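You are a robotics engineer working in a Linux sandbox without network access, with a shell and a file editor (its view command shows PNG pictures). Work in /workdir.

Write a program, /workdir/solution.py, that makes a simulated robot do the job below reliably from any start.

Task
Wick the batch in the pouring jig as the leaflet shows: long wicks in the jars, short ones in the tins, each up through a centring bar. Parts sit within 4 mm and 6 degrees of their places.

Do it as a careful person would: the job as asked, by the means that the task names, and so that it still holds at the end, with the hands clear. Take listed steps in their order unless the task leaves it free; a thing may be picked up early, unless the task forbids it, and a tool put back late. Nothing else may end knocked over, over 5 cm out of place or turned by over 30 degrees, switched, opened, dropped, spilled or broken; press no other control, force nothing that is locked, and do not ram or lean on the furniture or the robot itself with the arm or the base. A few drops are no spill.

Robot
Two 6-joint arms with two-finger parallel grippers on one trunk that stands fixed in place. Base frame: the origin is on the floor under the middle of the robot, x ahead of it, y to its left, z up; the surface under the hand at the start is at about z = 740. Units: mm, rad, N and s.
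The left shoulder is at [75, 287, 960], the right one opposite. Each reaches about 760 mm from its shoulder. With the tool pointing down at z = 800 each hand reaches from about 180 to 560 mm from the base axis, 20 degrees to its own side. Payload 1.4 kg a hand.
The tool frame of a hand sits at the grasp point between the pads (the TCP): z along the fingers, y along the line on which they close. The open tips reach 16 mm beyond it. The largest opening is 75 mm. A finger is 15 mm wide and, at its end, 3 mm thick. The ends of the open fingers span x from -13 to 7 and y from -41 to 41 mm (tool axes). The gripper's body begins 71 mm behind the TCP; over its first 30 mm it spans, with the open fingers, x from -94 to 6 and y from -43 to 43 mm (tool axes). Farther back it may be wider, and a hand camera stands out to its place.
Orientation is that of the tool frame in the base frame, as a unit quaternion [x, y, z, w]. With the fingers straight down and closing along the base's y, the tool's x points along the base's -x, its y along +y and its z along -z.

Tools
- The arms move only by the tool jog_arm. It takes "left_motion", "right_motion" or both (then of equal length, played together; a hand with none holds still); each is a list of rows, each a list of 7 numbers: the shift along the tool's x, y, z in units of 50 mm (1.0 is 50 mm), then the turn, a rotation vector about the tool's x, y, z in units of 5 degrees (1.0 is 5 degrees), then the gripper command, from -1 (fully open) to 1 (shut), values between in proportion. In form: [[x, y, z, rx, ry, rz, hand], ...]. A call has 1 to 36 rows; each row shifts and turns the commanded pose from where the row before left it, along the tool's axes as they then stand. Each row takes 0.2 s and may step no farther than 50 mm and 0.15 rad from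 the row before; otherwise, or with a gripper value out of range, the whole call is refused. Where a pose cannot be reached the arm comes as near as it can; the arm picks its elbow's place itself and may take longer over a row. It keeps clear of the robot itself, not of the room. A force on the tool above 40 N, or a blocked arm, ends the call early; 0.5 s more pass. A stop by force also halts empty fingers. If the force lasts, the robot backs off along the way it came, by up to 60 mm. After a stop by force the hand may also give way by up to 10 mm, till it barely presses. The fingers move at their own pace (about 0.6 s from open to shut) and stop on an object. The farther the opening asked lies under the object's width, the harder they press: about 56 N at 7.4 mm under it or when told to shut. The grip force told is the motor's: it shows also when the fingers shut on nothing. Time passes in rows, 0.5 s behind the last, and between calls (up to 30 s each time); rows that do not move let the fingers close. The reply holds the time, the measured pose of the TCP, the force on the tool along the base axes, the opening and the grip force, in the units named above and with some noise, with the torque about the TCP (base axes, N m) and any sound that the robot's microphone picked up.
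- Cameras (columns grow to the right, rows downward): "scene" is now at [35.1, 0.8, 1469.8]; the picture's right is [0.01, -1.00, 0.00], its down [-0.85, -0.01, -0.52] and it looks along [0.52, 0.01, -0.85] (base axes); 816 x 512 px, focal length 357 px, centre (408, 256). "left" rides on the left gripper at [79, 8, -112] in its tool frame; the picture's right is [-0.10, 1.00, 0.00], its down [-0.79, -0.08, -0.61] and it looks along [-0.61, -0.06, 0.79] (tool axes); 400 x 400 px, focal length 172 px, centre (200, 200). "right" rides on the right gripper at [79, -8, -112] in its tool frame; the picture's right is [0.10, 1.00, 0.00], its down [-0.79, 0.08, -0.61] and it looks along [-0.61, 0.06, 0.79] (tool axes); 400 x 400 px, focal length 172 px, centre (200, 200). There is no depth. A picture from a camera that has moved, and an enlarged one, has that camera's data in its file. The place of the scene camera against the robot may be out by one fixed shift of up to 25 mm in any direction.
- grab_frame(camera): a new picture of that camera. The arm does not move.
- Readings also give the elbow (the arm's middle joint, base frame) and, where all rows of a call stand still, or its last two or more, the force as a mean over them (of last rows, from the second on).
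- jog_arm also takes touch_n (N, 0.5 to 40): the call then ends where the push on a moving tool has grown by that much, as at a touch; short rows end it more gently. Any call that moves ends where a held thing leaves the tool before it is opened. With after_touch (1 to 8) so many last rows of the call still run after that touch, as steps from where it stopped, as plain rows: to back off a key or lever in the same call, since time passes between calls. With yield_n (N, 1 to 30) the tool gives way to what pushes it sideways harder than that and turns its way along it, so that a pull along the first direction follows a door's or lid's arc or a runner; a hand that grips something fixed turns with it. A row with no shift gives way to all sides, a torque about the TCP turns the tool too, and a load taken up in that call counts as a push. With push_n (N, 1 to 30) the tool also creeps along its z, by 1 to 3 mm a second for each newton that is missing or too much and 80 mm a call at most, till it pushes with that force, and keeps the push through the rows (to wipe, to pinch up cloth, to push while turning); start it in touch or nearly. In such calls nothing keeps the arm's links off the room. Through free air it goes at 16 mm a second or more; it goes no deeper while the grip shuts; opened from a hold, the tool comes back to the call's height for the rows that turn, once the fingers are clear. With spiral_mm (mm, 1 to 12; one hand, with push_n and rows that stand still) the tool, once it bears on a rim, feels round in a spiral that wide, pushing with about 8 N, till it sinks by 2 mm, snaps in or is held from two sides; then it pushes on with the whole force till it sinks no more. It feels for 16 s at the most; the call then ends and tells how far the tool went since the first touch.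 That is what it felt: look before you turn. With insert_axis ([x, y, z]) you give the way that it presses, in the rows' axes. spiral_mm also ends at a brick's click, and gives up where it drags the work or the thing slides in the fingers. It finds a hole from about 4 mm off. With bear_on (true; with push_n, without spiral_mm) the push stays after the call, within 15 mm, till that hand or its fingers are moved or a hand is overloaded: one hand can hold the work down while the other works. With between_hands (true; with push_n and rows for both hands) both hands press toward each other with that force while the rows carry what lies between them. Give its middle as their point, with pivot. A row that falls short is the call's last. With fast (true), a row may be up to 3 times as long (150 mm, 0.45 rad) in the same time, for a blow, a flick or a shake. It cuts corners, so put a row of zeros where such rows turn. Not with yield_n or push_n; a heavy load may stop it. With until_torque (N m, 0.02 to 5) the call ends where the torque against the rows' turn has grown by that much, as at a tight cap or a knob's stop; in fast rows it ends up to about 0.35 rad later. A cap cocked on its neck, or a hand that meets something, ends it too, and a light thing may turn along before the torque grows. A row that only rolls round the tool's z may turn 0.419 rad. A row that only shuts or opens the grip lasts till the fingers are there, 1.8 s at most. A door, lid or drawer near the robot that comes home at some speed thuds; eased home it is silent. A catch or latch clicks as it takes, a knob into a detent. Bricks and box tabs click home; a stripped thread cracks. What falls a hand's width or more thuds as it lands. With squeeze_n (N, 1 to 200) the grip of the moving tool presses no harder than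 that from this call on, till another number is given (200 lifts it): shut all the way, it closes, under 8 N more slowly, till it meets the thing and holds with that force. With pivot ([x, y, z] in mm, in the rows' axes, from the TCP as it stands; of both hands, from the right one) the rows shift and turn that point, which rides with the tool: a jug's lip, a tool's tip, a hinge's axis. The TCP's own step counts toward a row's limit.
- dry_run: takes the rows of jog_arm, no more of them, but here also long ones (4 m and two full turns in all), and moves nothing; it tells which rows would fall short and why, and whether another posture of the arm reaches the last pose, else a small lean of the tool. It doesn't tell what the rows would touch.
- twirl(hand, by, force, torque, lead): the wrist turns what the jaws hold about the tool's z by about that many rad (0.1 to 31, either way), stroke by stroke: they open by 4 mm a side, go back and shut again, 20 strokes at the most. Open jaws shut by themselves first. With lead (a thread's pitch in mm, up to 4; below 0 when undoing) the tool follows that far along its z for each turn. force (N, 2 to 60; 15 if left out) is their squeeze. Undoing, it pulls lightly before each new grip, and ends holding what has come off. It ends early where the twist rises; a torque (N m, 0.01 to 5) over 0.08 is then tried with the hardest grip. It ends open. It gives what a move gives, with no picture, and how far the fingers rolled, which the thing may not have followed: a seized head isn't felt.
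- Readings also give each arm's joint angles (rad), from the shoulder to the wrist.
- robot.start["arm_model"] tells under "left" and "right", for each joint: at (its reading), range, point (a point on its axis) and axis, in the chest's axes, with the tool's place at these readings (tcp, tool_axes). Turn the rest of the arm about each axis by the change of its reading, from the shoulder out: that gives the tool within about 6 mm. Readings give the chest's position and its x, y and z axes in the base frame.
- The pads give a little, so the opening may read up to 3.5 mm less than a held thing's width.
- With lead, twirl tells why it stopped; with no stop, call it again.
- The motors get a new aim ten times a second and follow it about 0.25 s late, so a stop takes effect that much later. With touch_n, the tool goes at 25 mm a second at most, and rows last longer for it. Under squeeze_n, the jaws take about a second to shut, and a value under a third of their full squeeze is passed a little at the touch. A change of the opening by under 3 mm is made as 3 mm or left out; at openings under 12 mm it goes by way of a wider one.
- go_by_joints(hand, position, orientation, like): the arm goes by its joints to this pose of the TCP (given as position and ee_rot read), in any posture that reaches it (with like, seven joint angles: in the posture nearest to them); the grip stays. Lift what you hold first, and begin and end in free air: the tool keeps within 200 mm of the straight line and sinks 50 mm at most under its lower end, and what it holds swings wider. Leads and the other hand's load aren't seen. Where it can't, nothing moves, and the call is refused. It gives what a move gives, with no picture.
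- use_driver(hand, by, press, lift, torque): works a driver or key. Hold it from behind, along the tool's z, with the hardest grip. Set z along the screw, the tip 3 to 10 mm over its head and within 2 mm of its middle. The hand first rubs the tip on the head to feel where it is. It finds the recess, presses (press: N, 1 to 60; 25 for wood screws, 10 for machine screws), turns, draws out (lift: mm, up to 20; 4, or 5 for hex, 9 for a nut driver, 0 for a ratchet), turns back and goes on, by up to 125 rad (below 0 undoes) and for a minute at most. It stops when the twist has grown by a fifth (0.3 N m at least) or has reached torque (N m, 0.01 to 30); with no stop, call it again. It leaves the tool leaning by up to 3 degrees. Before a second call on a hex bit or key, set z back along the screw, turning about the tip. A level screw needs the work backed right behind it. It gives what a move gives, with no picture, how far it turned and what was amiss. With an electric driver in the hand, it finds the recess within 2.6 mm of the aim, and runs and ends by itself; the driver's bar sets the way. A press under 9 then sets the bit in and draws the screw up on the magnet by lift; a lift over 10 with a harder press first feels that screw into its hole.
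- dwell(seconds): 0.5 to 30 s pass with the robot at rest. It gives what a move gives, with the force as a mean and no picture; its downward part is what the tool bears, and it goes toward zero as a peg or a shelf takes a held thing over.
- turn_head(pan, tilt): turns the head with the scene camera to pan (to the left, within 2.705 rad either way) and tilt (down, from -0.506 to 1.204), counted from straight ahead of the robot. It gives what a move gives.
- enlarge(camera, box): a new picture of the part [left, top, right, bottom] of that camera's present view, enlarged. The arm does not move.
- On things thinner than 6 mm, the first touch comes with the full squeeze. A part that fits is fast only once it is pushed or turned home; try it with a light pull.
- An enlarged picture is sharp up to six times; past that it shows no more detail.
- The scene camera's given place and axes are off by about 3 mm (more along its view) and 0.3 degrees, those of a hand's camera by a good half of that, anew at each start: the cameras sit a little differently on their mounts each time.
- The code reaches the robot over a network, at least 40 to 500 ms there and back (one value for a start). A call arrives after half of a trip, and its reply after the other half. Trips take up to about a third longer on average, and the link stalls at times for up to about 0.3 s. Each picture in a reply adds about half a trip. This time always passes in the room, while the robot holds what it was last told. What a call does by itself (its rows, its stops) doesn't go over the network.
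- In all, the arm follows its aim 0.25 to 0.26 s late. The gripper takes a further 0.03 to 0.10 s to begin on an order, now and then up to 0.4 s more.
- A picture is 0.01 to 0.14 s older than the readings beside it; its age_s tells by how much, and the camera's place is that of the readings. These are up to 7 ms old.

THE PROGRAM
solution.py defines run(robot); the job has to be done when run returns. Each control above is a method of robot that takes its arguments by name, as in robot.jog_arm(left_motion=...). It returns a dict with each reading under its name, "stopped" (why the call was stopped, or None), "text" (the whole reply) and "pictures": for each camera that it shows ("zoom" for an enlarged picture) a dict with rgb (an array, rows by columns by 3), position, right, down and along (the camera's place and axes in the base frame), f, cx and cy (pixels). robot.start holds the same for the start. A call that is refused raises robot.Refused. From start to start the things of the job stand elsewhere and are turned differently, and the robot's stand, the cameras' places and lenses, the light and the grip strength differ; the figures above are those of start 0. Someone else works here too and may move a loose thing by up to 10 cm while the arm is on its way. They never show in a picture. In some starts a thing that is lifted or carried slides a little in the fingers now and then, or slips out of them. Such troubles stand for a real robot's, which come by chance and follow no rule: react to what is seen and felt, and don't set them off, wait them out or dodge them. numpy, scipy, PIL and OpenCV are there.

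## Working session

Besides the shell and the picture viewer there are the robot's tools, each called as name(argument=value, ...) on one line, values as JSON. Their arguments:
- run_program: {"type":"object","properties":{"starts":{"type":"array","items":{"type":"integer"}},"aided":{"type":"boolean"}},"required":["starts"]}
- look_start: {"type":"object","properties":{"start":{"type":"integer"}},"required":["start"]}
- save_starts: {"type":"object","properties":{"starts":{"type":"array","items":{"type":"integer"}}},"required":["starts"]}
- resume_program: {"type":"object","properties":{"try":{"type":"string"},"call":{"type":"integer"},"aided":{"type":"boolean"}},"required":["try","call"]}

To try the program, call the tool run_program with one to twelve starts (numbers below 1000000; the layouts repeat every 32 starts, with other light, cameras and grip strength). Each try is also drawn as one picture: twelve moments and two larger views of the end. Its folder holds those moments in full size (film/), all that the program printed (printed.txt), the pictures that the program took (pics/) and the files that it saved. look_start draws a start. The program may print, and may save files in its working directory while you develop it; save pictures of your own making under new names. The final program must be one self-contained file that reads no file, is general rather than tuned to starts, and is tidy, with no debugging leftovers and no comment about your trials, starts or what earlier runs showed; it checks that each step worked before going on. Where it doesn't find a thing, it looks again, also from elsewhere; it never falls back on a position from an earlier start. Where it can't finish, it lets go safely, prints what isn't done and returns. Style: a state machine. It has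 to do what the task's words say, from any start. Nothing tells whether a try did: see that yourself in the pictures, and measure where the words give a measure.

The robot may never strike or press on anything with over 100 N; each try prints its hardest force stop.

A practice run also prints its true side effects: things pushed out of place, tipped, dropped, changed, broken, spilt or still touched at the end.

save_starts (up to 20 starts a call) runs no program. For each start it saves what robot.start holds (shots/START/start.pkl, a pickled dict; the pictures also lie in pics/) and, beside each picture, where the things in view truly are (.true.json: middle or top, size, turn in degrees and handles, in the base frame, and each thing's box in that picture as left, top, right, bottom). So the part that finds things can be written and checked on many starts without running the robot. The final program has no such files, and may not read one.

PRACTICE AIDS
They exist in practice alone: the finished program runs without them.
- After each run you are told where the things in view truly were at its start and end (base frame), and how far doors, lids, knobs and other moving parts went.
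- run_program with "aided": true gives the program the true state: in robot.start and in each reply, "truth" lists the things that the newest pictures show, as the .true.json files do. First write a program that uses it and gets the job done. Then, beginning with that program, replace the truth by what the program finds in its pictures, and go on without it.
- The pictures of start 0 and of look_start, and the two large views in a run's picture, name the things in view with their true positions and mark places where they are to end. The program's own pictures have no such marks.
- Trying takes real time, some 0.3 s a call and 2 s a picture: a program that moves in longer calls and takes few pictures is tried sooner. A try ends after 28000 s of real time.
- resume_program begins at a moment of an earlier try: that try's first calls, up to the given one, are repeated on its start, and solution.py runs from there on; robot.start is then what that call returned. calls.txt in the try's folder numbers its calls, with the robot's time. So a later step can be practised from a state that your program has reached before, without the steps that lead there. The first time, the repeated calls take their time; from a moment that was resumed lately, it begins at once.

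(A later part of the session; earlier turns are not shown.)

```bash
cd /workdir && cat src/60_job.py
```

```text
# --------------------------------------------------------------------------------------
# The job
# --------------------------------------------------------------------------------------

STEPS = ((TIN, (1, 3)), (JAR, (0, 2, 4)), (SHORT_WICK, (1, 3)), (LONG_WICK, (0, 2, 4)),
         (BAR, (1, 3)), (BAR, (0, 2, 4)))
HIGH = TABLE + 155
FIRST_LOOKS = ((50, 70, -20, 0), (70, 20, -50, 28), (30, 120, 15, 22), (60, 60, -75, 5))
THREAD_AIMS = (-0.5, -0.5, -3.0, 2.2, 2.2, -3.0)
SEAT_AIMS = 1.1 * np.array([[0, 0, 0], [1, 0, 0], [-1, 0, 0], [0, 1, 0], [0, -1, 0]])
MOST_PICKS, MOST_SETBACKS, MOST_SEARCHES = 40, 12, 60


def layer(kind):
    """Where in a pocket's stack a part of this kind comes."""
    return 0 if kind in VESSELS else 1 if kind in WICKS else 2


def width(kind, by_ends):
    return 2 * (HALF[BAR][not by_ends] if kind == BAR else GIRTH[kind])


def in_fingers(kind, tool, pose):
    """Covariances of a step of a held part: as it was gripped, roughly so, and after sliding in the fingers."""
    lever = np.cross(np.eye(3), pose[:3, 3] - tool[:3, 3]).T
    to_step = np.block([[np.eye(3), lever], [np.zeros((3, 3)), np.eye(3)]]) @ np.kron(np.eye(2), tool[:3, :3])
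    firm = spread(0.3, 0.4, 0.1, 0.7, 1.0, 0) if kind in WICKS else spread(0.6, 0.6, 0.4, 0.7, 1.0, 1.0)
    return (to_step @ firm @ to_step.T, 5 * to_step @ firm @ to_step.T,
            to_step @ spread(2, 0.8, 2, 2, 7, 2) @ to_step.T + spread(0, 0, 5, 0, 0, 0))


def sits_well(part, seat):
    """Whether the part is in its seat, with something to spare."""
    askew = abs(wrap(heading(part.pose) - heading(seat.pose), np.pi)) * (part.kind == BAR)
    return np.linalg.norm(part.middle - seat.middle) < 3.0 and max(lean(part.pose), askew) < np.radians(4.5)


class State(enum.Enum):
    (SURVEY, CALIBRATE, SEARCH, EXAMINE, CHOOSE, APPROACH, GRASP, CARRY, THREAD, SET_DOWN, CHECK, REVIEW,
     RECHECK, FINISH, DONE) = range(15)


class Job:
    """The state machine. Each state does its part, checks it and names the next state."""

    def __init__(self, robot):
        self.robot, self.plate = robot, np.zeros(3)
        self.arms = [Arm(robot, name, self.plate) for name in ('left', 'right')]
        self.jig, self.loose, self.stacks, self.astray = None, [], [[] for _ in range(5)], {}
        self.head_fix, self.head_view, self.failed = frame(), None, []
        self.around = self.cloth = self.cells = self.doubt = None
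        self.calibrated, self.reviewed, self.suspect = False, False, []
        self.picks = self.setbacks = self.searches = self.tries = 0
        self.arm = self.part = self.take = self.put = self.target = self.pocket = self.hold = self.firm_hold = None

    def run(self):
        state = State.SURVEY
        while state is not State.DONE:
            try:
                state = getattr(self, state.name.lower())()
            except self.robot.Refused as refusal:
                state = State.DONE if state is State.FINISH else self.setback(f'a call was refused: {refusal}')
        for kind, pockets in STEPS:
            for pocket in self.lacking(kind, pockets):
                print(f'Not done: pocket {pocket + 1} has no {kind} in place')

    # What is known of the table

    @property
    def things(self):
        return [self.jig, *self.loose, *itertools.chain(*self.stacks)]

    @property
    def stack(self):
        return [] if self.pocket is None else self.stacks[self.pocket]

    @property
    def wick(self):
        """The wick that the part in hand is to be threaded on."""
        return self.stack[1] if self.part.kind == BAR and self.stack else None

    def obstacles(self, *apart_from, also=()):
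        return Obstacles([thing for thing in [*self.things, *also] if thing not in apart_from],
                         np.vstack([self.around, PLATE + self.plate, SHOULDERS + self.plate]), self.failed)

    def seat(self, kind, pocket):
        """The part as it should end in this pocket."""
        vessel = TIN if pocket % 2 else JAR
        height = SEAT + (0, FLOOR, HEIGHT[vessel] - LUG)[layer(kind)]
        return Thing(kind, self.jig.pose @ frame([0, PITCH * (2 - pocket), height]))

    def seats(self, last):
        """All parts as they should end, up to those of this kind."""
        return [self.seat(kind, pocket) for kind, pockets in STEPS for pocket in pockets if layer(kind) <= layer(last)]

    def cornered(self):
        """The loose parts that are much easier to take now than when the jig has been filled."""
        for part in self.loose:
            if part not in self.astray and footprint_gap(part, self.jig) < 100:
                sooner = [other for other in self.loose if layer(other.kind) < layer(part.kind)]
                later = least_cost(grasps(part, self.arms, self.obstacles(part, *sooner, also=self.seats(part.kind))))
                if later > 2 * DETOUR:
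                    now = least_cost(grasps(part, self.arms, self.obstacles(part)))
                    if later > now + 1.5 * DETOUR:
                        yield part

    def missing(self, kind):
        return COUNT[kind] - sum(thing.kind == kind for thing in self.things)

    def take_note(self, parts):
        """Add those of these parts to the loose ones that are still missing and have room to stand."""
        for part in parts:
            if self.missing(part.kind) > 0 and has_room(part, self.things):
                self.loose.append(part)

    def take_note_of_toppled(self, view):
        """Once parts have been handled, one that is missing may have fallen over."""
        for kind in (*VESSELS, *WICKS):
            if self.picks and self.missing(kind):
                self.take_note(find_toppled(view, kind, self.things, self.around))

    def lacking(self, kind, pockets):
        return [pocket for pocket in pockets if len(self.stacks[pocket]) <= layer(kind)]

    def next_step(self):
        """The kind of part that the leaflet asks for next, and the pockets that still lack it."""
        for kind, pockets in STEPS:
            if self.lacking(kind, pockets):
                return kind, self.lacking(kind, pockets)
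        return None, []

    # Choosing

    def candidates(self, kind, pockets):
        """Lots of parts with the pockets open to them, the most pressing first; last, parts that may be in the way."""
        if self.astray:
            part, pocket = next(iter(self.astray.items()))
            parts, pockets = [part], [pocket]
        else:
            parts = [part for part in self.loose if part.kind == kind]
            yield from (([part], pockets * (part.kind == kind)) for part in self.cornered())
            yield [part for part in parts if part.toppled], pockets
        yield parts, pockets
        gaps = {other: min((footprint_gap(other, part) for part in parts), default=np.inf)
                for other in self.loose if other not in parts}
        yield from (([other], []) for other in sorted(gaps, key=gaps.get) if gaps[other] < 60)

    def plan(self, parts, pockets):
        """Pick one of these parts, its pocket and the grasp; by way of a free place if that is safer."""
        kind = parts[0].kind
        takes = {part: grasps(part, self.arms, self.obstacles(part)) for part in parts}
        puts = {pocket: grasps(self.seat(kind, pocket), self.arms,
                               self.obstacles(*self.astray, *self.stacks[pocket] * (kind == BAR)), True)
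                for pocket in pockets}
        best, self.part, self.pocket = np.inf, parts[0], None
        if puts:
            ways = [[pair_up(takes[part], puts[pocket]) for pocket in pockets] for part in parts]
            costs = np.array([[way[0] for way in row] for row in ways])
            row, column = min(zip(*linear_sum_assignment(np.minimum(costs, 30))),
                              key=lambda cell: (costs[cell], least_cost(takes[parts[cell[0]]])))
            self.part, self.pocket, self.target = parts[row], pockets[column], self.seat(kind, pockets[column])
            best, self.take, self.put = ways[row][column]
        onward = puts.get(self.pocket)
        if best > DETOUR + least_cost(takes[self.part]) + (least_cost(onward) if onward else 0):
            later = self.obstacles(self.part, also=[] if onward else self.seats(kind))
            for stop in stopovers(self.part, self.cloth, self.arms, later):
                cost, take, put = pair_up(takes[self.part], stop.grasps)
                cost += stop.cost + (pair_up(stop.upright, onward)[0] if onward else least_cost(stop.upright))
                if cost < best:
                    best, self.take, self.put, self.target, self.pocket = cost, take, put, stop.place, None
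        return np.isfinite(best)

    # Looking

    def turn_head(self, pan):
        self.robot.turn_head(pan=float(pan), tilt=1.0)
        self.head_view = View([self.robot.grab_frame(camera='scene')['pictures']['scene']])
        self.head_view.tone -= colour_cast(self.head_view)

    def seek_jig(self):
        """Look round for the jig and face it squarely. Gives the view that shows it, if any."""
        for pan in (0.0, 0.7, -0.7):
            self.turn_head(pan)
            guess = guess_jig(self.head_view)
            if guess is not None:
                self.turn_head(heading(guess.pose))
                view = self.look_from_head(guess)
                given, self.jig = view.pose, find_jig(view)
                if self.jig is not None:
                    self.head_fix = view.pose @ inverse(given)
                    self.plate[0] = plate_shift(self.head_view, self.head_fix)
                    for arm in self.arms:
                        arm.base[0] = self.plate[0]
                    return view
        return None

    def look_from_head(self, jig, columns=3, rows=2):
        """A view of the table round the jig from the head, pasted from enlarged tiles."""
        pixels = self.head_view.project(carry(jig.pose, grid([-260, 310], [-520, 500], [0, 100])))
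        low, high = np.maximum(pixels.min(0), 0), np.minimum(pixels.max(0), self.head_view.grain.shape[::-1])
        size = (high - low - 6) / (columns, rows)
        tiles = [self.robot.enlarge(camera='scene', box=np.r_[corner, corner + size + 6].tolist())['pictures']['zoom']
                 for corner in low + size * grid(range(columns), range(rows))]
        view = View(tiles)
        view.pose = self.head_fix @ view.pose
        view.screen(frame(self.plate), PLATE_FACES)
        view.tone -= colour_cast(view)
        return view

    def watch_part(self, close=True):
        """Look at the part from the hand. False if it or one of its neighbours has been moved."""
        part, before = self.part, self.part.position
        view = self.arm.look(carry(part.pose, skin(part.kind)))
        if close and sighting(view, part, self.things) is None:
            return True
        belief = spread(2, 2, 2, 3, 3, 3) if part in self.astray else on_table(part, 3)
        return (self.arm.locate(view, self.things, {part: belief}) and np.linalg.norm(part.position - before) < 9
                and (sighting(view, part, self.things) or 0.0) > (0.55 if close else 0.4)
                and not any(gone(view, thing, self.things) for thing in self.loose))

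    def watch_load(self, *also):
        """Look from the hand: where it is, and how the part sits in it. False if the part is lost."""
        arm, part = self.arm, self.part
        part.pose = arm.pose @ self.hold
        view = arm.look(np.vstack([carry(thing.pose, skin(thing.kind)) for thing in (part, *also)]))
        arm.locate(view, self.things, screens=[part])
        near_recess = part.kind in WICKS and self.stack and np.linalg.norm(part.middle - self.target.middle) < 20
        if not near_recess:
            part.pose = arm.pose @ self.firm_hold
            if refit(view, part, self.things, *in_fingers(part.kind, arm.pose, part.pose)):
                self.firm_hold = inverse(arm.pose) @ part.pose
            self.hold = inverse(arm.pose) @ part.pose
        return self.gripping()

    def watch_placed(self, views):
        """Look from the hand at the part that it has set down, and add to the views. False if it doesn't show."""
        arm, part = self.arm, self.part
        part.pose = self.target.pose
        view = arm.look(carry(part.pose, skin(part.kind)))
        arm.locate(view, self.things, screens=[part])
        views.append(view)
        if self.pocket is None:
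            refit(view, part, self.things, on_table(part, 2), on_table(part, 8))
        elif part.kind in WICKS:
            if len(views) > 1:
                pin_down(views, part, self.things, 5, 3000)
            return borne_out(views, part, self.things)
        else:
            yaw = 3 * (part.kind == BAR)
            refit(view, part, self.things, spread(1, 1, 1, 1, 1, yaw), spread(4, 4, 4, 6, 6, 2 * yaw))
        return (sighting(view, part, self.things) or 0.0) > 0.7

    def threaded(self, view):
        """Whether the view shows the wick, if there is one, coming up through the part."""
        if not self.wick:
            return True
        wick = Thing(self.wick.kind, frame(self.wick.position, swing(UP, unit(self.part.top - self.wick.position))))
        top, others = HEIGHT[wick.kind], [thing for thing in [*self.things, self.part] if thing is not self.wick]
        if (stem_share(view, wick, others, top - 22, top - 4, 2.5) or 0.0) < 0.75:
            return False
        self.wick.pose = wick.pose
        return True

    def vantages(self, arm, point, short=0.0):
        """Poses of the hand over this point or a little short of it, with its camera at different sides."""
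        now = heading(arm.pose @ frame(rotation=DOWN))
        for side in np.radians([70, -70, 140, -140, 30, -30]):
            place = np.r_[point[:2], HIGH] - short * turn('z', now + side)[:, 0]
            poses = (frame(place, hand_axes(now + side, tilt)) for tilt in np.radians([0, 12, 24, 36, 50]))
            yield from itertools.islice((pose for pose in poses if arm.leeway(pose) > 0.05), 1)

    def in_sight(self, eye, points):
        hidden = [thing.hides(eye, points, hollow=False) for thing in self.things]
        return ~np.any([*hidden, blocked(eye - self.plate, points - self.plate, PLATE_FACES)], 0)

    def doubts(self, view):
        """Points of the table round the jig, each with how likely the view has missed a part there."""
        cells = carry(self.jig.pose, grid(np.arange(-260, 311, 15), np.arange(-520, 501, 15), [1]))
        cells = cells[self.in_sight(self.jig.position + 1e5 * UP, cells)]
        doubt = 1 + 40 * np.mean([~self.in_sight(view.eye, cells + side) for side in 8 * compass(4)], 0)
        if self.part is not None:
            doubt += 60 * (np.hypot(*(cells - self.part.position)[:, :2].T) < 130)
        return cells, doubt

    # Moving

    def park(self, arm):
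        if arm.aim is not None and not arm.parked:
            arm.travel(arm.pose_at(PARKED), HIGH, 45)
        if arm.aim is None or not arm.parked:
            arm.go_by_joints(PARKED)
< truncated lines 292-333 >
...le)[:3, :3]
        axes = swing(axes @ self.hold[:3, 2], self.target.pose[:3, 2]) @ axes
        if self.part.kind == BAR:
            axes = turn('z', wrap(heading(self.target.pose) - heading(axes @ self.hold[:3, :3]), np.pi)) @ axes
        place = self.target.position if at is None else np.r_[at[:2], self.target.position[2]]
        return frame(place + rise * UP - axes @ self.hold[:3, 3], axes)

    def lower(self, rise, slack, pace, at=None):
        """Let the part down to this height over its place. False if it stays too high or is pushed aside."""
        goal = self.put_now(rise, at)
        if not self.arm.glide(goal, pace, learn=False):
            return False
        miss = self.arm.miss(goal, self.hold[:3, 3])
        return miss[2] > -slack and np.hypot(*miss[:2]) < 12

    def poise(self, rise, across=0.7, at=None):
        """Bring the part to rest at this height over its place, with a look shortly before."""
        return (self.lower(rise + 3.5, 8, 10, at) and self.watch_load(self.target)
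                and self.arm.settle(self.put_now(rise, at), self.hold[:3, 3], across, 1.8))

    # When a step fails

    def setback(self, reason):
        """Start again from a look at the whole table; a part in hand is dealt with first."""
        if self.hold is not None and self.gripping() and self.tries < len(THREAD_AIMS) + 3:
            return self.try_again(reason)
        self.setbacks += 1
        state = State.SURVEY
        if self.hold is not None:
            reason = reason if self.gripping() else f'the {self.part.kind} has left the fingers'
            if np.hypot(*((self.arm.pose @ self.hold)[:2, 3] - self.target.position[:2])) < 60:
                state = State.CHECK
            self.let_go(self.take.opening)
        print('Setback:', reason)
        return state if self.setbacks < MOST_SETBACKS else State.FINISH

    def miss(self, reason):
        """A setback before the part is in hand: it is to be found anew, and taken another way."""
        self.failed.append(self.grasp_now())
        self.loose.remove(self.part)
        state = self.setback(reason)
        if self.part in self.astray and state is State.SURVEY:
            self.pocket = self.astray.pop(self.part)
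            self.target, state = self.seat(self.part.kind, self.pocket), State.CHECK
        return state

    def try_again(self, reason):
        """Bring the part in hand to its place anew, and after some tries to a free place instead."""
        print('Trying again:', reason)
        self.tries += 1
        if self.tries == len(THREAD_AIMS):
            self.put_aside()
        return State.CARRY

    def put_aside(self):
        """Make for a free place, so that what the part would not go onto can be looked at."""
        self.setbacks += 1
        self.suspect += [self.pocket] * bool(self.stack)
        key = (self.arm.name, self.take.style)
        stops = [stop for stop in stopovers(self.part, self.cloth, [self.arm], self.obstacles()) if key in stop.grasps]
        if stops:
            stop = min(stops, key=lambda stop: stop.cost + stop.grasps[key].cost)
            self.target, self.put, self.pocket = stop.place, stop.grasps[key], None

    def let_go(self, opening):
        self.hold, self.part.pinched = None, False
        self.arm.work_fingers(opening)

    # States

    def survey(self):
        """Look over the table from the head. Parts that it cannot see stay where they were known to stand."""
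        for arm in self.arms:
            self.park(arm)
        view = self.seek_jig() if self.jig is None else self.look_from_head(self.jig)
        if view is None:
            return self.setback('the jig is not in view')
        known, self.loose = self.loose, list(self.astray)
        self.take_note(find_parts(view, self.things))
        self.take_note(part for part in known if not (part.toppled or gone(view, part, self.things)))
        self.take_note_of_toppled(view)
        self.cells, self.doubt = self.doubts(view)
        if self.calibrated:
            return State.SEARCH
        self.around, self.cloth = surroundings(view, self.things, heading(self.jig.pose))
        return State.CALIBRATE

    def calibrate(self):
        """Let each hand see the jig from a few sides, to learn where it really is."""
        able = []
        for arm in self.arms:
            for back, aside, azimuth, tilt in FIRST_LOOKS:
                pose = arm.within_reach(self.jig.pose @ frame([-back, arm.side * aside, HIGH + 25 - TABLE],
                                                              hand_axes(*np.radians([arm.side * azimuth, tilt]))))
                if arm.leeway(pose) > 0.05 and self.bring(arm, pose):
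                    view = arm.look(carry(arm.pose, grid([0], [-50, 50], [-20, 20])))
                    if arm.mount is arm.given_mount:
                        arm.centre_camera(view)
                    able += [arm] * arm.locate(view, self.things)
            self.park(arm)
        if not able:
            return self.setback('no hand sees the jig')
        self.arms, self.calibrated = [arm for arm in self.arms if arm in able], True
        return State.SEARCH

    def search(self):
        """While a part is missing, look from a hand at the likeliest place that is left."""
        if not (any(map(self.missing, COUNT)) and self.doubt.any() and self.searches < MOST_SEARCHES):
            return State.EXAMINE
        self.searches += 1
        group = max(cKDTree(self.cells).query_ball_point(self.cells, 75), key=lambda group: self.doubt[group].sum())
        cells, doubt = self.cells[group], self.doubt[group]
        self.doubt[group] //= 8
        if self.bring_camera(np.average(cells, 0, doubt), 25, lambda eye: doubt @ self.in_sight(eye, cells)):
            view = self.arm.look(cells)
            self.arm.locate(view, self.things)
            self.take_note(find_parts(view, self.things))
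            self.take_note_of_toppled(view)
            slanting = np.hypot(*(self.cells - view.eye)[:, :2].T) > 60
            self.doubt[slanting & view.sharp(self.cells) & view.shows(self.cells, self.things)] = 0
        return State.SEARCH

    def examine(self):
        """Look along each part that seems to lie on its side, to be sure of it and to tell a mouth from a foot."""
        for part in [part for part in self.loose if part.toppled and part not in self.astray]:
            def end_on(eye):
                facing = unit(eye - part.middle) @ part.pose[:3, 2]
                end = part.middle + np.sign(facing) * (HEIGHT[part.kind] / 2 + 3) * part.pose[:3, 2]
                return abs(facing) * self.in_sight(eye, end + 20 * np.outer([-1, 0, 1], UP)).mean()

            if self.bring_camera(part.middle, 120 if part.kind in VESSELS else 25, end_on):
                view = self.arm.look(carry(part.pose, skin(part.kind)))
                self.arm.locate(view, self.things, {part: on_table(part, 3)})
                if part.kind in VESSELS:
                    find_mouth(view, part, self.things)
                if sighted(view, part, self.things):
                    continue
            self.loose.remove(part)
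            return State.SEARCH
        return State.CHOOSE

    def choose(self):
        """Settle which part comes next, where it goes and how it is held."""
        kind, pockets = self.next_step()
        if self.suspect:
            return State.RECHECK
        if kind is None and not self.reviewed:
            return State.REVIEW
        if kind is None or self.picks == MOST_PICKS or self.setbacks >= MOST_SETBACKS:
            return State.FINISH
        if not any(self.plan(parts, places) for parts, places in self.candidates(kind, pockets) if parts):
            return self.setback(f'no {kind} is in view that a hand can take')
        self.arm, self.picks = self.take.arm, self.picks + 1
        return State.APPROACH

    def approach(self):
        arm = self.arm
        arm.set_opening(self.take.opening)
        if not self.bring(arm, self.grasp_now()):
            return self.miss('the arm was stopped on its way')
        if not (self.watch_part(close=False) and arm.glide(hover_pose(self.part, self.grasp_now()), 25)
                and self.watch_part()):
            return self.miss(f'the {self.part.kind} or a thing near it is not where it was')
        return State.GRASP

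    def grasp(self):
        arm, part, take = self.arm, self.part, self.take
        room = min(take.gap, (take.opening - width(part.kind, take.style.by_ends)) / 2)
        across, pinch = np.clip(room / 4, 0.6, 1.5), 8 * UP
        over = shifted(hover_pose(part, self.grasp_now()), -12 * UP)
        if not (arm.glide(over, 10) and arm.settle(over, pinch, across, 3)
                and arm.glide(self.grasp_now(), 10, learn=False) and self.watch_part()
                and arm.settle(self.grasp_now(), pinch, 1.5)):
            return self.miss(f'the {part.kind} is not between the fingers')
        arm.work_fingers(0, 10.0 if part.kind in WICKS else 25.0)
        hold = inverse(arm.pose) @ part.pose
        hold[1, 3] -= carry(hold, (inverse(part.pose) @ arm.pose)[2, 3] * UP)[1]
        if not self.gripping():
            self.let_go(take.opening)
            return self.miss(f'the fingers missed the {part.kind}')
        self.loose.remove(part)
        self.astray.pop(part, None)
        self.hold, self.firm_hold, self.tries, part.pinched = hold, hold, 0, True
        return State.CARRY

    def carry(self):
        """Lift the part and bring it over its place; a bar stops aside, to leave the wick in view."""
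        arm, part = self.arm, self.part
        overhang = PLATE_EDGE + self.plate[0] + 12 - carry(arm.pose @ self.hold, skin(part.kind))[:, 0].min()
        if not (arm.glide(shifted(arm.pose, [np.clip(overhang, 0, 25), 0, 25]), 10) and self.watch_load()):
            return self.setback(f'the {part.kind} did not come up')
        obstacles, load = self.obstacles(), faces(carry(self.hold, skin(part.kind)))
        opening, goal = round(arm.opening), self.put_now(self.entry() + 15)
        if self.wick:
            along = self.jig.pose[:3, 1]
            goal = shifted(goal, 28 * along * (-1 if along @ (goal @ arm.mount - goal)[:3, 3] > 0 else 1))
        height, lowest = HIGH + HEIGHT[part.kind], max(arm.pose[2, 3], goal[2, 3], TABLE) + 25 * part.toppled
        while height > lowest and all(
                obstacles.near(pose[:3, 3]).gap(pose, opening, load) > 15 for pose in arm.route(goal, height - 8, 12)):
            height -= 8
        arrived = arm.travel(goal, height, 25)
        if arrived and self.tries % 2:
            arm.renew_aim()
        if not (arrived and self.watch_load(self.target)):
            return self.setback('the arm was stopped on its way')
        if self.wick:
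            return State.THREAD
        if self.stack and not self.poise(self.entry() + 4, 2.0):
            return self.setback(f'the {part.kind} is not over its place')
        return State.SET_DOWN

    def thread(self):
        """Bring the bar's hole down over the wick's tip.

        The tip is sought anew, and a find far from where it was checked to be is trusted on every other try only.
        Each new try also aims a little nearer or farther.
        """
        arm, wick = self.arm, self.wick
        tip = find_tip(arm.view, wick, [thing for thing in self.things if thing is not wick] + [self.part])
        if tip is None or np.linalg.norm(tip - wick.top) > (12 if self.tries % 2 else 2.8):
            tip = wick.top
        sight = unit((tip - (self.put_now() @ arm.mount)[:3, 3]) * [1, 1, 0])
        aim, entry = tip + THREAD_AIMS[self.tries % len(THREAD_AIMS)] * sight, self.entry()
        if not self.poise(entry + 4, at=aim):
            return self.setback('the bar is not over the wick')
        if not (self.lower(entry - 5, 3.5, 3, aim) and self.lower(entry - 12, 6, 4, aim)):
            return self.setback('the bar did not go over the wick')
        return State.SET_DOWN

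    def set_down(self):
        """Let the part down the last bit. If it catches on a rim, lift it clear and aim a little aside."""
        arm, part = self.arm, self.part
        clear = LUG + 1 if self.wick else 5 if self.stack else self.entry() + 4
        for aim in carry(self.target.pose, SEAT_AIMS[:3] if part.kind == BAR else SEAT_AIMS * (part.kind in VESSELS)):
            if not self.poise(clear, at=aim):
                return self.setback(f'the {part.kind} was caught on its way down')
            if self.lower(-2.0, 9 if part.kind in WICKS else 5.7, 3, aim) and (
                    part.kind not in WICKS or np.hypot(*((arm.pose @ self.hold)[:3, 3] - aim)[:2]) < 3.2):
                self.let_go(self.put.opening)
                arm.glide(hover_pose(max([self.target, *self.stack], key=lambda thing: thing.top[2]), arm.pose), 10)
                return State.CHECK
        return self.setback(f'the {part.kind} did not come down into its place')

    def check(self):
        """See that the part is where it should be, from other sides if need be."""
        arm, part, views, seen = self.arm, self.part, [], None
        for pose in [None, *itertools.islice(self.vantages(arm, self.target.position), 3)]:
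            if (pose is None or arm.travel(pose, HIGH, 45)) and self.watch_placed(views):
                seen = Thing(part.kind, part.pose)
                if self.pocket is None or sits_well(part, self.target) and self.threaded(arm.view):
                    (self.loose if self.pocket is None else self.stack).append(part)
                    return State.CHOOSE
        if self.pocket is not None:
            seen = find_askew(views, self.target, self.things) or seen
        if seen is None:
            return self.setback(f'the {part.kind} does not show at its place')
        print(f'Trying again: the {part.kind} sits badly')
        part.pose, self.astray[part] = seen.pose, self.pocket
        self.loose.append(part)
        return State.CHOOSE

    def review(self):
        """With the hands clear, see from the head that the bars still sit well."""
        for arm in self.arms:
            self.park(arm)
        view, self.reviewed = self.look_from_head(self.jig), True
        for pocket, (_, _, bar) in enumerate(self.stacks):
            refit(view, bar, self.things, spread(2, 2, 1, 1, 1, 3))
            if not (sighted(view, bar, self.things) and sits_well(bar, self.seat(BAR, pocket))):
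                self.suspect.append(pocket)
        return State.CHOOSE

    def recheck(self):
        """Bring a hand's camera to the topmost part of a pocket that is in doubt."""
        self.pocket = self.suspect.pop()
        self.part = self.stack.pop()
        self.target = self.seat(self.part.kind, self.pocket)
        self.bring_camera(self.target.position, 0, lambda eye: 1)
        return State.CHECK

    def finish(self):
        for arm in self.arms:
            self.park(arm)
        return State.DONE


def run(robot):
    Job(robot).run()
```

```bash
cd /workdir && sed -n 288,336p src/60_job.py; cat src/40_arm.py
```

```text
        if arm.aim is not None and not arm.parked:
            arm.travel(arm.pose_at(PARKED), HIGH, 45)
        if arm.aim is None or not arm.parked:
            arm.go_by_joints(PARKED)

    def bring(self, arm, goal):
        """Take one hand high over the goal, with the other out of its way."""
        for other in self.arms:
            if other is not arm:
                self.park(other)
        if not arm.travel(goal, HIGH, 45):
            return False
        arm.renew_aim()
        return True

    def bring_camera(self, point, short, merit):
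        """Take that hand near the point whose camera can get the place of most merit."""
        looks = [(arm, pose) for arm in self.arms for pose in self.vantages(arm, point, short)]
        if not looks:
            return False
        merits = [-pose[2, 2] * merit(carry(pose, arm.mount[:3, 3])) for arm, pose in looks]
        self.arm, pose = looks[np.argmax(merits)]
        self.arm.set_opening(WIDEST)
        return self.bring(self.arm, pose)

    def grasp_now(self):
        """The chosen grasp, on the part as it is now believed to stand."""
        azimuth = self.take.azimuth
        if self.part.kind == BAR:
            azimuth += wrap(heading(self.part.pose) - azimuth, np.pi / 2)
        return grasp_pose(self.part, azimuth, self.take.style)

    def gripping(self):
        wanted = width(self.part.kind, self.take.style.by_ends)
        return max(wanted - 4, 0.7) < self.arm.opening < wanted + 2.5

    def entry(self):
        """How high over its place the part is when it is about to enter it."""
        if self.pocket is None:
            return 0.0
        below = self.stack[-1] if self.stack else self.jig
        return below.top[2] - self.target.position[2] - LUG * (self.part.kind == BAR)

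    def put_now(self, rise=0.0, at=None):
        """The tool's pose that has the part, as it sits in the hand, squarely over its place."""
        axes = grasp_pose(self.target, self.put.azimuth, self.put.style)[:3, :3]
        axes = swing(axes @ self.hold[:3, 2], self.target.pose[:3, 2]) @ axes
        if self.part.kind == BAR:
            axes = turn('z', wrap(heading(self.target.pose) - heading(axes @ self.hold[:3, :3]), np.pi)) @ axes
# --------------------------------------------------------------------------------------
# The arms
# --------------------------------------------------------------------------------------

STRAIGHT_ELBOW = np.arctan2(60, 245)
JOINT_LOW = np.array([-2.583, -1.536, STRAIGHT_ELBOW + 0.12, -1.536, 0.035, -2.059])
JOINT_HIGH = np.array([3.019, 2.059, 3.054, 1.536, 3.107, 2.059])
PARKED = np.array([-1.1, 0.0, 1.6, 1.4, np.pi / 2, 0.0])
DOWN = np.diag([-1.0, 1.0, -1.0])
WIDEST = 75.0
FRICTION_LAG = np.array([[-3, -13, -15, -10, -6, -7], [7, 13, 8, 10, 7, 9]]) / 1000

# The plate that carries the arms overhangs the table's near edge, and so bars the way down to what is under it.
PLATE_FACES = faces(grid([0, PLATE_EDGE + 3], [-450, 450], [788, PLATE_TOP + 2]))
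PLATE = np.vstack([grid([PLATE_EDGE], np.arange(-452, 453, 8), np.arange(PLATE_TOP, TABLE, -20)),
                   grid(np.arange(0, PLATE_EDGE, 8), [-452, 452], [810, PLATE_TOP]),
                   grid(np.arange(0, PLATE_EDGE, 16), np.arange(-448, 449, 16), [PLATE_TOP])])
SHOULDERS = (grid([60], [-300, 300], np.arange(PLATE_TOP, 1050, 15))[:, None] + 58 * compass(24)).reshape(-1, 3)


def tool_pose(side, joints):
    """Where the joint readings put the tool; side is 1 for the left arm and -1 for the right."""
    axes = turn('z', -side * joints[0])
    point = np.array([60, 300 * side, 960]) + 20 * axes[:, 0]
    for angle, link in ((joints[1], (0, 0, 264)), (joints[2] - np.pi / 2, (245, 0, 60)),
                        (joints[3] - np.pi / 2, (0, 0, -74))):
        axes = axes @ turn('y', angle)
        point = point + axes @ link
    axes = axes @ turn('x', side * (joints[4] - np.pi / 2)) @ turn('z', side * joints[5])
    return frame(point + axes @ (-44, 0, -166.3), axes @ DOWN)


def tool_joints(side, pose):
    """The joint readings for a tool pose; None where it is out of reach."""
    wrist = carry(pose, (-44, 0, -166.3)) - (60, 300 * side, 960)
    bearing = np.arctan2(wrist[1], wrist[0])
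    axes = turn('z', -bearing) @ pose[:3, :3] @ DOWN
    pitch, cant = np.arctan2(axes[0, 2], axes[2, 2]), -np.arcsin(np.clip(axes[1, 2], -1, 1))
    roll = heading(turn('x', -cant) @ turn('y', -pitch) @ axes)
    out, rise = np.hypot(*wrist[:2]) - 20 + 74 * np.sin(pitch), wrist[2] + 74 * np.cos(pitch)
    upper, fore = 264, np.hypot(245, 60)
    cosine = (out ** 2 + rise ** 2 - upper ** 2 - fore ** 2) / (2 * upper * fore)
    if abs(cosine) > 1:
        return None
    bend = np.arccos(cosine)
    shoulder = np.arctan2(out, rise) - np.arctan2(fore * np.sin(bend), upper + fore * np.cos(bend))
    elbow = bend + STRAIGHT_ELBOW
    return np.array([-side * bearing, shoulder, elbow, pitch + np.pi - shoulder - elbow,
                     np.pi / 2 + side * cant, side * roll])


def leeway(joints):
    """How far the posture is from a joint's stop or a stretched elbow."""
    if joints is None:
        return -1.0
    spare_reach = 516 * (1 - np.cos((joints[2] - STRAIGHT_ELBOW) / 2))
    return min((joints - JOINT_LOW).min(), (JOINT_HIGH - joints).min(), (spare_reach - 5) / 130)


def hand_axes(azimuth, tilt):
    """Fingers that close level and lean from straight down toward the azimuth."""
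    return turn('z', azimuth) @ turn('y', -tilt) @ DOWN


@functools.lru_cache(None)
def gripper_corners(opening):
    """Convex pieces of the gripper in the tool frame: two tips, two fingers, body, wrist, beam, camera."""
    def slab(z, back, thickness, side):
        return grid([back, 7.5], side * (opening / 2 + np.array([0, thickness])), [z])

    tip, finger = ((16, -5, 3), (-15, -32, 7)), ((-15, -32, 7), (-53, -96, 26), (-72, -96, 26))
    pieces = [np.vstack([slab(*section, side) for section in piece]) for piece in (tip, finger) for side in (-1, 1)]
    wide = max(50, opening / 2 + 30)
    camera = grid([-15, 15], [-24, 24], [-28, 1]) @ turn('y', np.radians(-37.7)).T + (79, 0, -113)
    beam = np.vstack([grid([-14], [-8, 8], [-133, -117]), grid([87], [-16, 16], [-130, -114])])
    return pieces + [grid([-96, 10], [-wide, wide], [-105, -71]), grid([-92, 0], [-45, 45], [-220, -105]), beam, camera]


@functools.lru_cache(None)
def gripper_faces(opening):
    return [faces(corners) for corners in gripper_corners(opening)]


class Arm:
    """One arm, with what its camera has shown of how far it is from its readings."""

    # Errors: six of the joints, a step of the tool, a shift of the base, and a passing rest.
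    ERROR_SIZES = np.r_[np.radians([1.8] * 6), 2, 2, 2, np.radians([2] * 3), 3, 15, 4,
                        1.3, 1.3, 1.3, np.radians([0.45] * 3)]

    def __init__(self, robot, name, plate):
        self.robot, self.name, self.side, self.plate = robot, name, 1 if name == 'left' else -1, plate
        self.errors, self.doubt = np.zeros(21), np.diag(self.ERROR_SIZES ** 2)
        self.lag, self.grip = FRICTION_LAG.copy(), -1.0
        self.read(robot.start)
        self.aim, self.looked_from = None, self.joints
        self.given_mount = inverse(tool_pose(self.side, self.joints)) @ View([robot.start['pictures'][name]]).pose
        self.mount, self.view, self.cast = self.given_mount, None, None

    def read(self, reply):
        coarse = np.delete(reply[self.name + '_joint angles'], 2)
        fine = tool_joints(self.side, frame(reply[self.name + '_position'], tool_pose(self.side, coarse)[:3, :3]))
        self.joints = coarse if fine is None else fine
        self.opening = reply[self.name + '_opening']

    def pose_at(self, joints, errors=None):
        errors = self.errors if errors is None else errors
        pose = tool_pose(self.side, joints + errors[:6]) @ nudge(frame(), errors[6:12])
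        return nudge(shifted(pose, errors[12:15]), errors[15:])

    def joints_for(self, pose):
        pose = shifted(nudge(pose, -self.errors[15:]), -self.base)
        joints = tool_joints(self.side, pose @ inverse(nudge(frame(), self.errors[6:12])))
        return None if joints is None else joints - self.errors[:6]

    def leeway(self, pose):
        return leeway(self.joints_for(pose))

    @property
    def pose(self):
        return self.pose_at(self.joints)

    @property
    def base(self):
        return self.errors[12:15]

    @property
    def parked(self):
        return np.abs(self.joints - PARKED).max() < 0.1

    def within_reach(self, pose):
        """The pose, drawn toward the shoulder as far as the arm needs."""
        inward = unit((np.array([60, 300 * self.side, 0]) - pose[:3, 3]) * [1, 1, 0])
        for distance in (*range(10), *range(10, 200, 4)):
            joints = self.joints_for(shifted(pose, distance * inward))
            if joints is not None and joints[2] > STRAIGHT_ELBOW + 0.2:
                return shifted(pose, distance * inward)
        return pose

    # Moving

    def go_by_joints(self, joints):
        pose = tool_pose(self.side, joints)
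        self.read(self.robot.go_by_joints(hand=self.name, position=pose[:3, 3].tolist(),
                                          orientation=Rotation.from_matrix(pose[:3, :3]).as_quat().tolist(),
                                          like=np.insert(joints, 2, 0).tolist()))
        self.aim = joints.copy()

    def renew_aim(self):
        """Give the joints' aim outright, since the sum of many rows can drift from it."""
        with contextlib.suppress(self.robot.Refused):
            self.go_by_joints(self.aim)

    def jog(self, aims, **options):
        """Lead the joints' aim through these postures. False if the robot stopped on the way."""
        aims = np.clip(aims, JOINT_LOW + 0.002, JOINT_HIGH - 0.002)
        rows, last = [], tool_pose(self.side, self.joints if self.aim is None else self.aim)
        for aim in aims:
            goal = tool_pose(self.side, aim)
            step = step_between(last, goal)
            count = int(max(np.linalg.norm(step[:3]) / 48, np.linalg.norm(step[3:]) / 0.145)) + 1
            for _ in range(count):
                local = step.reshape(2, 3) @ last[:3, :3] / count
                rows.append([*(local[0] / 50).tolist(), *(local[1] / np.radians(5)).tolist(), self.grip])
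                last = nudge(last, step / count)
        for first in range(0, len(rows), 36):
            reply = self.robot.jog_arm(**{self.name + '_motion': rows[first:first + 36]}, **options)
            self.read(reply)
            if reply['stopped']:
                self.aim = self.joints.copy()
                return False
        self.aim = aims[-1]
        return True

    def follow(self, poses, learn=True):
        """Pass through these poses, leading each joint by what its friction holds it back."""
        aim = np.clip(self.aim, *(self.joints + self.lag + [[-0.02], [0.02]]))
        anchor, aims, way, run = self.joints, [], np.zeros(6, int), np.zeros(6)
        for pose in poses:
            joints = self.joints_for(self.within_reach(pose))
            if joints is None:
                return False
            moving, rising = np.abs(joints - anchor) > 0.002, (joints > anchor).astype(int)
            run = np.where(moving, np.abs(joints - anchor) + run * (rising == way), run)
            way, anchor = np.where(moving, rising, way), np.where(moving, joints, anchor)
            aim = np.where(run > 0, joints + self.lag[way, range(6)], aim)
            aims.append(aim)
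        if not self.jog(aims + [aim]):
            return False
        if learn:
            surprise = np.clip(self.aim - self.joints - self.lag[way, range(6)], -0.008, 0.008)
            self.lag[way, range(6)] += 0.25 * surprise * (run > 0.02)
        return True

    def glide(self, goal, pace=12.0, learn=True):
        """Go straight to the goal, easing in, at about so many mm a row."""
        start = self.pose
        step = step_between(start, goal)
        count = int(1.5 * max(np.linalg.norm(step[:3]), 250 * np.linalg.norm(step[3:])) / pace) + 2
        return self.follow([nudge(start, share * step) for share in eased(count)], learn)

    def miss(self, goal, point):
        return carry(goal, point) - carry(self.pose, point)

    def settle(self, goal, point, across, along=1.5):
        """Bring a point of the tool to where the goal has it, by feedback on the readings.

        The joints wander a little with each move, so less is asked from one attempt to the next.
        False if the point stays clearly farther off, or is so far off that something must hold the hand back.
        """
        reachable = self.within_reach(goal)
        for attempt in range(12):
            if np.linalg.norm(self.miss(reachable, point)) > (18 if attempt else 30):
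                return False
            if attempt % 4 == 0 and np.linalg.norm(step_between(self.pose, goal)[3:]) > np.radians(1.2):
                self.glide(goal)
            here, miss = carry(self.pose, point), self.miss(reachable, point)
            if np.hypot(*miss[:2]) < max(across, 0.3 + 0.15 * attempt) and abs(miss[2]) < max(along, 0.3 * attempt):
                break
            slopes = [carry(self.pose_at(self.joints + 1e-4 * axis), point) - here for axis in np.eye(6)[:3]]
            need = np.r_[np.linalg.solve(np.transpose(slopes) / 1e-4, miss), 0, 0, 0]
            need /= max(np.abs(need).max() / 0.05, 1)
            sign = np.where(need > 0, 1, -1)
            lag = sign * self.lag[(sign + 1) // 2, range(6)]
            wound = np.clip(sign * (self.aim - self.joints), lag - 0.002, lag + 0.02)
            aim = np.where(np.abs(need) > 0.0012, self.joints + need + sign * wound, self.aim)
            if not self.jog([(self.aim + aim) / 2, aim, aim]):
                return False
        miss = self.miss(goal, point)
        return np.hypot(*miss[:2]) < across + 2 and abs(miss[2]) < along + 3

    def route(self, goal, height, pace):
        """Poses no lower than this height, from over the hand to over the goal."""
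        tops = [raised(pose, height) for pose in (self.pose, goal)]
        start, end = (self.joints_for(self.within_reach(pose)) for pose in tops)
        if start is None or end is None:
            return []
        shares = np.linspace(0, 1, int(np.abs((end - start) * [560, 400, 400, 250, 250, 200]).max() / pace) + 2)
        poses = [self.pose_at(start + share * (end - start)) for share in shares]
        heights = tops[0][2, 3] + shares * (tops[1][2, 3] - tops[0][2, 3])
        return [shifted(pose, (z - pose[2, 3]) * UP) for pose, z in zip(poses, heights)]

    def travel(self, goal, height, pace):
        """Go up to this height and across, to stop over the goal."""
        start, level = self.pose, self.route(goal, height, pace)
        rise = max(height - start[2, 3], 0)
        climb = [shifted(start, share * rise * UP) for share in eased(int(1.5 * rise / pace) + 1)]
        return bool(level) and self.follow(climb + level, learn=False)

    def set_opening(self, opening):
        """Give the opening for the moves to come."""
        self.grip = float(np.clip(1 - 2 * opening / WIDEST, -1, 1))

    def work_fingers(self, opening, squeeze=25.0):
        self.set_opening(opening)
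        return self.jog([self.aim] * 2, squeeze_n=squeeze)

    # Looking

    def look(self, points):
        """A view from the hand, enlarged round these points."""
        picture = self.robot.grab_frame(camera=self.name)['pictures'][self.name]
        view = View([picture])
        joints = tool_joints(self.side, view.pose @ inverse(self.given_mount))
        self.joints = self.joints if joints is None else joints
        kept = np.exp(-np.linalg.norm(self.joints - self.looked_from) / 0.7)
        fade = np.r_[np.ones(15), np.full(6, kept)]
        self.errors, self.looked_from = fade * self.errors, self.joints
        self.doubt = np.outer(fade, fade) * self.doubt + np.diag((1 - fade ** 2) * self.ERROR_SIZES ** 2)
        view.pose = self.pose @ self.mount
        pixels, size = view.project(np.asarray(points)), picture['rgb'].shape[0]
        half = np.clip(np.ptp(pixels, axis=0).max() / 2 + 14, size / 7, size / 3)
        middle = np.clip((pixels.min(0) + pixels.max(0)) / 2, half, size - half)
        zoom = self.robot.enlarge(camera=self.name, box=np.r_[middle - half, middle + half].tolist())
        self.view = View([picture, zoom['pictures']['zoom']])
        self.mount_view()
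        self.cast = colour_cast(self.view) if self.cast is None else self.cast
        self.view.tone -= self.cast
        return self.view

    def mount_view(self):
        """Put the last view where the camera is believed to be, behind the gripper and the plate."""
        self.view.pose, self.view.screens = self.pose @ self.mount, []
        self.view.screen(frame(self.plate), PLATE_FACES)
        for planes in gripper_faces(round(self.opening))[:5]:
            self.view.screen(self.pose, planes - [0, 0, 0, 1.2])

    def centre_camera(self, view):
        """Find from the open fingers how the camera really sits on the gripper."""
        view.screens = []
        fingers, shifts = Thing(FINGERS, self.pose), np.arange(-5, 5.1, 1)
        catch(view, fingers, [], grid(shifts, shifts, shifts, [0], [0], [0]), blur=1.0)
        fit(view, {fingers: spread(5, 5, 5, 0, 0, 0)}, reaches=(2, 1.5, 1.2))
        if match(view, fingers)[0] > 0.7:
            self.mount = inverse(fingers.pose) @ view.pose
        self.mount_view()

    def locate(self, view, landmarks, unsure=None, screens=()):
        """Learn from a view of the landmarks where the hand is; unsure things move to fit it."""
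        start, unsure = self.pose, unsure or {}
        slopes = np.transpose([step_between(start, self.pose_at(self.joints, self.errors + 1e-3 * change))
                               for change in np.diag(self.ERROR_SIZES)]) / (1e-3 * self.ERROR_SIZES)
        doubt = slopes @ self.doubt @ slopes.T + spread(0.2, 0.2, 0.2, 0.08, 0.08, 0.08)
        fixed = {Thing(thing.kind, thing.pose): on_table(thing, 0 if thing.kind == JIG else 0.8)
                 for thing in landmarks if thing not in unsure and np.linalg.norm(thing.position - view.eye) < 520}
        everything = [*fixed, *unsure, *screens]
        marks = np.vstack([edges(view, thing, everything) for thing in fixed] + [np.zeros((0, 10))])
        if len(marks) > 60:
            count = 2500 if np.trace(doubt[:3, :3]) > 100 else 400
            step = hunt([(view, marks[::len(marks) // 300 + 1])], start[:3, 3], 2 * doubt, count)
            view.pose = start @ inverse(nudge(start, step)) @ view.pose
        for thing in unsure:
            catch(view, thing, everything, level_steps(thing, 9))
        first = step_between(start, view.pose @ inverse(self.mount))
        step, left = fit(view, {**fixed, **unsure}, everything, doubt, start[:3, 3], first)
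        shares = np.array([match(view, thing, everything) for thing in [*fixed, *unsure]] + [(0, 1)])
        if np.average(shares[:, 0], weights=shares[:, 1]) < 0.55:
            view.pose = start @ self.mount
            return False
        gain = self.doubt @ slopes.T @ np.linalg.inv(doubt)
        self.errors = self.errors + gain @ step
        self.doubt = self.doubt - gain @ (doubt - left) @ gain.T
        self.errors[15:] += step_between(self.pose, view.pose @ inverse(self.mount))
        return True


def eased(count):
    """Shares of a way, from after its start to its end, slow at both."""
    return (1 - np.cos(np.pi * np.arange(1, count + 1) / count)) / 2
```

```bash
cd /workdir && ls runs/028_start215; wc -l runs/028_start215/log.txt; cat runs/028_start215/printed.txt | head -40; cat harness.py | head -150
```

```text
calls.txt
film
film.png
log.txt
pics
printed.txt
rec.pkl
solution.py
228 runs/028_start215/log.txt
#117 Trying again: the tin was caught on its way down
#128 Trying again: the tin was caught on its way down
#140 Trying again: the tin was caught on its way down
#154 Trying again: the tin was caught on its way down
#165 Trying again: the tin was caught on its way down
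#360 STOPPED stopped in row 5 (left hand): the held thing left the tool; the commanded pose is now the measured one
#361 Setback: the jar has left the fingers
#548 Setback: no jar is in view that a hand can take
#618 Setback: no jar is in view that a hand can take
#625 Setback: no jar is in view that a hand can take
#631 Setback: no jar is in view that a hand can take
#637 Setback: no jar is in view that a hand can take
#667 Not done: pocket 5 has no jar in place
#667 END t=1132 real 1154 cpu 231


# ---------------- development harness ----------------
import pickle as _pk, time as _time, traceback as _tb, os as _os, sys as _sys, io as _io, signal as _sig, faulthandler as _fh, builtins as _bi
np.set_printoptions(precision=1, suppress=True, linewidth=220)
_U = np.r_[1, 1, 1, 57.3, 57.3, 57.3]
_NAME = {'amber jar': JAR, 'low tin': TIN, 'long wick': LONG_WICK, 'short wick': SHORT_WICK, 'centring bar': BAR}
class _G: said = collections.Counter(); n = 0; truth = None; t = 0; job = None; view = None; hook = None; force = None; snaps = []; big = {}; t0 = 0; loc = ''; log = None
class _Dog(BaseException): pass
def _say(*a):
    s = ' '.join(str(x) for x in a)
    if _G.log: _G.log.write(s + '\n'); _G.log.flush()
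    else: _bi.print(s)
def print(*a):
    _say('>>> #%d' % _G.n, *a)
    s = ' '.join(map(str, a)); _G.said[s[:14]] += 1
    if _G.log and _G.said[s[:14]] <= (1 if s.startswith('Not done') else 5): _bi.print('#%d' % _G.n, s[-400:], flush=True)
def _bite(*a): raise _Dog('watchdog')
def _arm_dog(on):
    try: _sig.setitimer(_sig.ITIMER_PROF, 100 if on else 0)
    except Exception: pass
    try: _fh.dump_traceback_later(300, exit=True, file=_sys.__stderr__) if on else _fh.cancel_dump_traceback_later()
    except Exception: pass
class _Recorder:
    def __init__(s, robot): s._r, s.start, s.Refused, s.log = robot, robot.start, robot.Refused, []
    def __getattr__(s, name):
        def call(**kw):
            _G.n += 1
            if _G.n > 2200 or _time.time() - _G.t0 > 2700: raise _Dog('too long')
            _arm_dog(False)
            try: r = getattr(s._r, name)(**kw)
            except s.Refused as e:
                s.log.append((name, kw, str(e))); print('REFUSED', name, e); raise
            finally: _arm_dog(True)
            d = dict(r); d['pictures'] = {k: {a: (cv2.imencode('.png', b, [16, 1])[1] if a == 'rgb' else b) for a, b in p.items()} for k, p in (r.get('pictures') or {}).items()}
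            s.log.append((name, kw, d))
            if r.get('truth'): _G.truth = r['truth']
            _G.t = r.get('t', _G.t)
            if 'left_force' in r: _G.force = r
            if r.get('stopped'): print('STOPPED', r['stopped'])
            extra = [l for l in r['text'].split('\n') if name == 'jog_arm' and not l.startswith(('t:', 'left', 'right', 'chest', 'head', 'truth'))]
            if extra: _say('TEXT', extra)
            return r
        return call
class _Snap(_pk.Pickler):
    def persistent_id(s, o):
        if isinstance(o, _Recorder): return 'robot'
        if isinstance(o, View): return 'view'
        if isinstance(o, np.ndarray) and o.size > 1000: _G.big[id(o)] = o; return ('big', id(o))
        if isinstance(o, type) and o.__name__ in ('Thing', 'Arm', 'Grasp', 'Job', 'State', 'Style', 'Stopover'): return ('class', o.__name__)
def _snap(what):
    try: f = _io.BytesIO(); _Snap(f).dump(_G.job); _G.snaps.append((_G.n, what, f.getvalue()))
    except Exception as e: _G.snaps.append((_G.n, what, repr(e)))
def _true(part):
    """truth of the part relative to the believed pose (world shifted onto the true jig)"""
    if not _G.truth or _G.job.jig is None: return ''
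    j = _G.job.jig.position; M = frame([385 + 50 * round((j[0] - 385) / 50), 20 + 50 * round((j[1] - 20) / 50), 740]) @ inverse(_G.job.jig.pose)
    c = carry(M, (part.position + part.top) / 2); L = [t for t in _G.truth if _NAME.get(t['name']) == part.kind]
    if not L: return 'true: unseen'
    t = min(L, key=lambda t: np.linalg.norm(c - t['centre']))
    return 'true-est %s tilt %s/%.1f' % (t['centre'] - c, t['tilt'], np.degrees(lean(part.pose))) + (' yaw %.1f' % np.degrees(wrap(np.radians(t['yaw']) - heading(M @ part.pose), np.pi)) if part.kind == BAR else '')
def _wrap(cls, name, after):
    f = getattr(cls, name, None)
    if f is None: return
    def g(self, *a, **k):
        p0 = self.pose if cls is Arm else None; n0 = _G.n
        if cls is Job: _snap(name)
        r = f(self, *a, **k)
        try: after(self, r, p0, n0, *a, **k)
        except Exception: _say('log error', _tb.format_exc())
        return r
    setattr(cls, name, g)
def _seen(what):
    def f(job, r, p0, n0, *a, **k):
        p = job.part; v = _G.view; s = sighting(v, p, job.things)
        x = ''
        if what == 'load': x = 'hold %s axis %s open %.1f' % (job.hold[:3, 3], job.hold[:3, 2] * 57.3, job.arm.opening)
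        if what == 'check': x = 'off %s top %s' % (step_between(job.target.pose, p.pose) * _U, p.top - job.target.top) 
        _say('  #%d %s %s s=%s loc %s | %s %s' % (_G.n, what, getattr(r, 'name', r), s and round(s, 2), _G.loc, x, _true(p)))
        if _G.hook: _G.hook(what, job, v)
    return f
def _loc(arm, r, p0, n0, view, *a, **k):
    _G.view = view; _G.loc = step_between(p0, arm.pose) * _U if r else 'FAILED'
    if not _G.job.calibrated: _say('  #%d cal' % _G.n, arm.name, _G.loc)
_wrap(Arm, 'locate', _loc)
_wrap(Arm, 'settle', lambda arm, r, p0, n0, goal, point, *a, **k: _say('  #%d settle %s n=%d from %s to %s' % (_G.n, r, _G.n - n0, carry(p0, point) - carry(goal, point), step_between(goal @ frame(point), arm.pose @ frame(point)) * _U)))
_wrap(Arm, 'glide', lambda arm, r, p0, n0, goal, *a, **k: _G.job.hold is not None and 'learn' in k and _say('  #%d glide %s F %s' % (_G.n, step_between(goal @ frame(_G.job.hold[:3, 3]), arm.pose @ frame(_G.job.hold[:3, 3])) * _U, np.array(_G.force[arm.name + '_force']))))
_wrap(Job, 'watch_part', _seen('part')); _wrap(Job, 'watch_load', _seen('load')); _wrap(Job, 'watch_placed', _seen('check'))
_wrap(Job, 'survey', lambda job, r, *a: _say('#%d SURVEY' % _G.n, dict(collections.Counter(t.kind for t in job.loose)), [len(s) for s in job.stacks]))
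_wrap(Job, 'search', lambda job, r, *a: r is State.SEARCH and _say('#%d SEARCH' % _G.n, _G.view.eye, _G.loc, dict(collections.Counter(t.kind for t in job.loose)), job.doubt.sum()))
def _chosen(job, r, *a):
    if r is State.APPROACH:
        t, p = job.take, job.put
        _say('#%d t=%.0f CHOOSE %s at %s -> %s %s tilt %.0f az %.0f/%.0f%s open %d gap %.0f/%.0f' % (_G.n, _G.t, job.part.kind, job.part.position[:2], job.pocket if job.pocket is not None else job.target.position, t.arm.name, np.degrees(t.style.tilt), np.degrees(wrap(t.azimuth)), np.degrees(wrap(p.azimuth)), ' ENDS' * t.style.by_ends + ' SLIDE' * (t.style.slide != 0), t.opening, t.gap, p.gap))
_wrap(Job, 'choose', _chosen)
_wrap(Job, 'threaded', lambda job, r, *a: job.wick and _say('  threaded', r))
_wrap(Job, 'examine', lambda job, r, *a: [_say('#%d TOPPLED' % _G.n, p.kind, p.middle, np.degrees(p.bearing), _true(p)) for p in job.loose if p.toppled])
_wrap(Job, 'thread', lambda job, r, *a: job.wick and _say('  tip', _true(job.wick)))
for _n in ('approach', 'grasp', 'carry', 'check', 'set_down', 'finish', 'calibrate', 'examine', 'review', 'recheck'): _wrap(Job, _n, lambda *a, **k: None)
def run(robot):
    rec = _Recorder(robot); _G.n = 0; _G.t0 = _time.time(); _G.snaps = []; _G.said.clear(); replay = getattr(robot, 'replay', False) is True
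    if not replay: _G.log = open('log.txt', 'w')
    try: _sig.signal(_sig.SIGPROF, _bite)
    except Exception as e: print('no signal watchdog', e)
    try:
        _arm_dog(True)
        _G.job = Job(rec); _G.job.run()
    except (Exception, _Dog): print(_tb.format_exc())
    finally:
        _arm_dog(False)
        print('END t=%.0f real %.0f cpu %.0f' % (_G.t, _time.time() - _G.t0, _time.process_time()))
        if not replay: _pk.dump((robot.start, rec.log, _G.snaps, _G.big), open('rec.pkl', 'wb')); _G.log.close()
```

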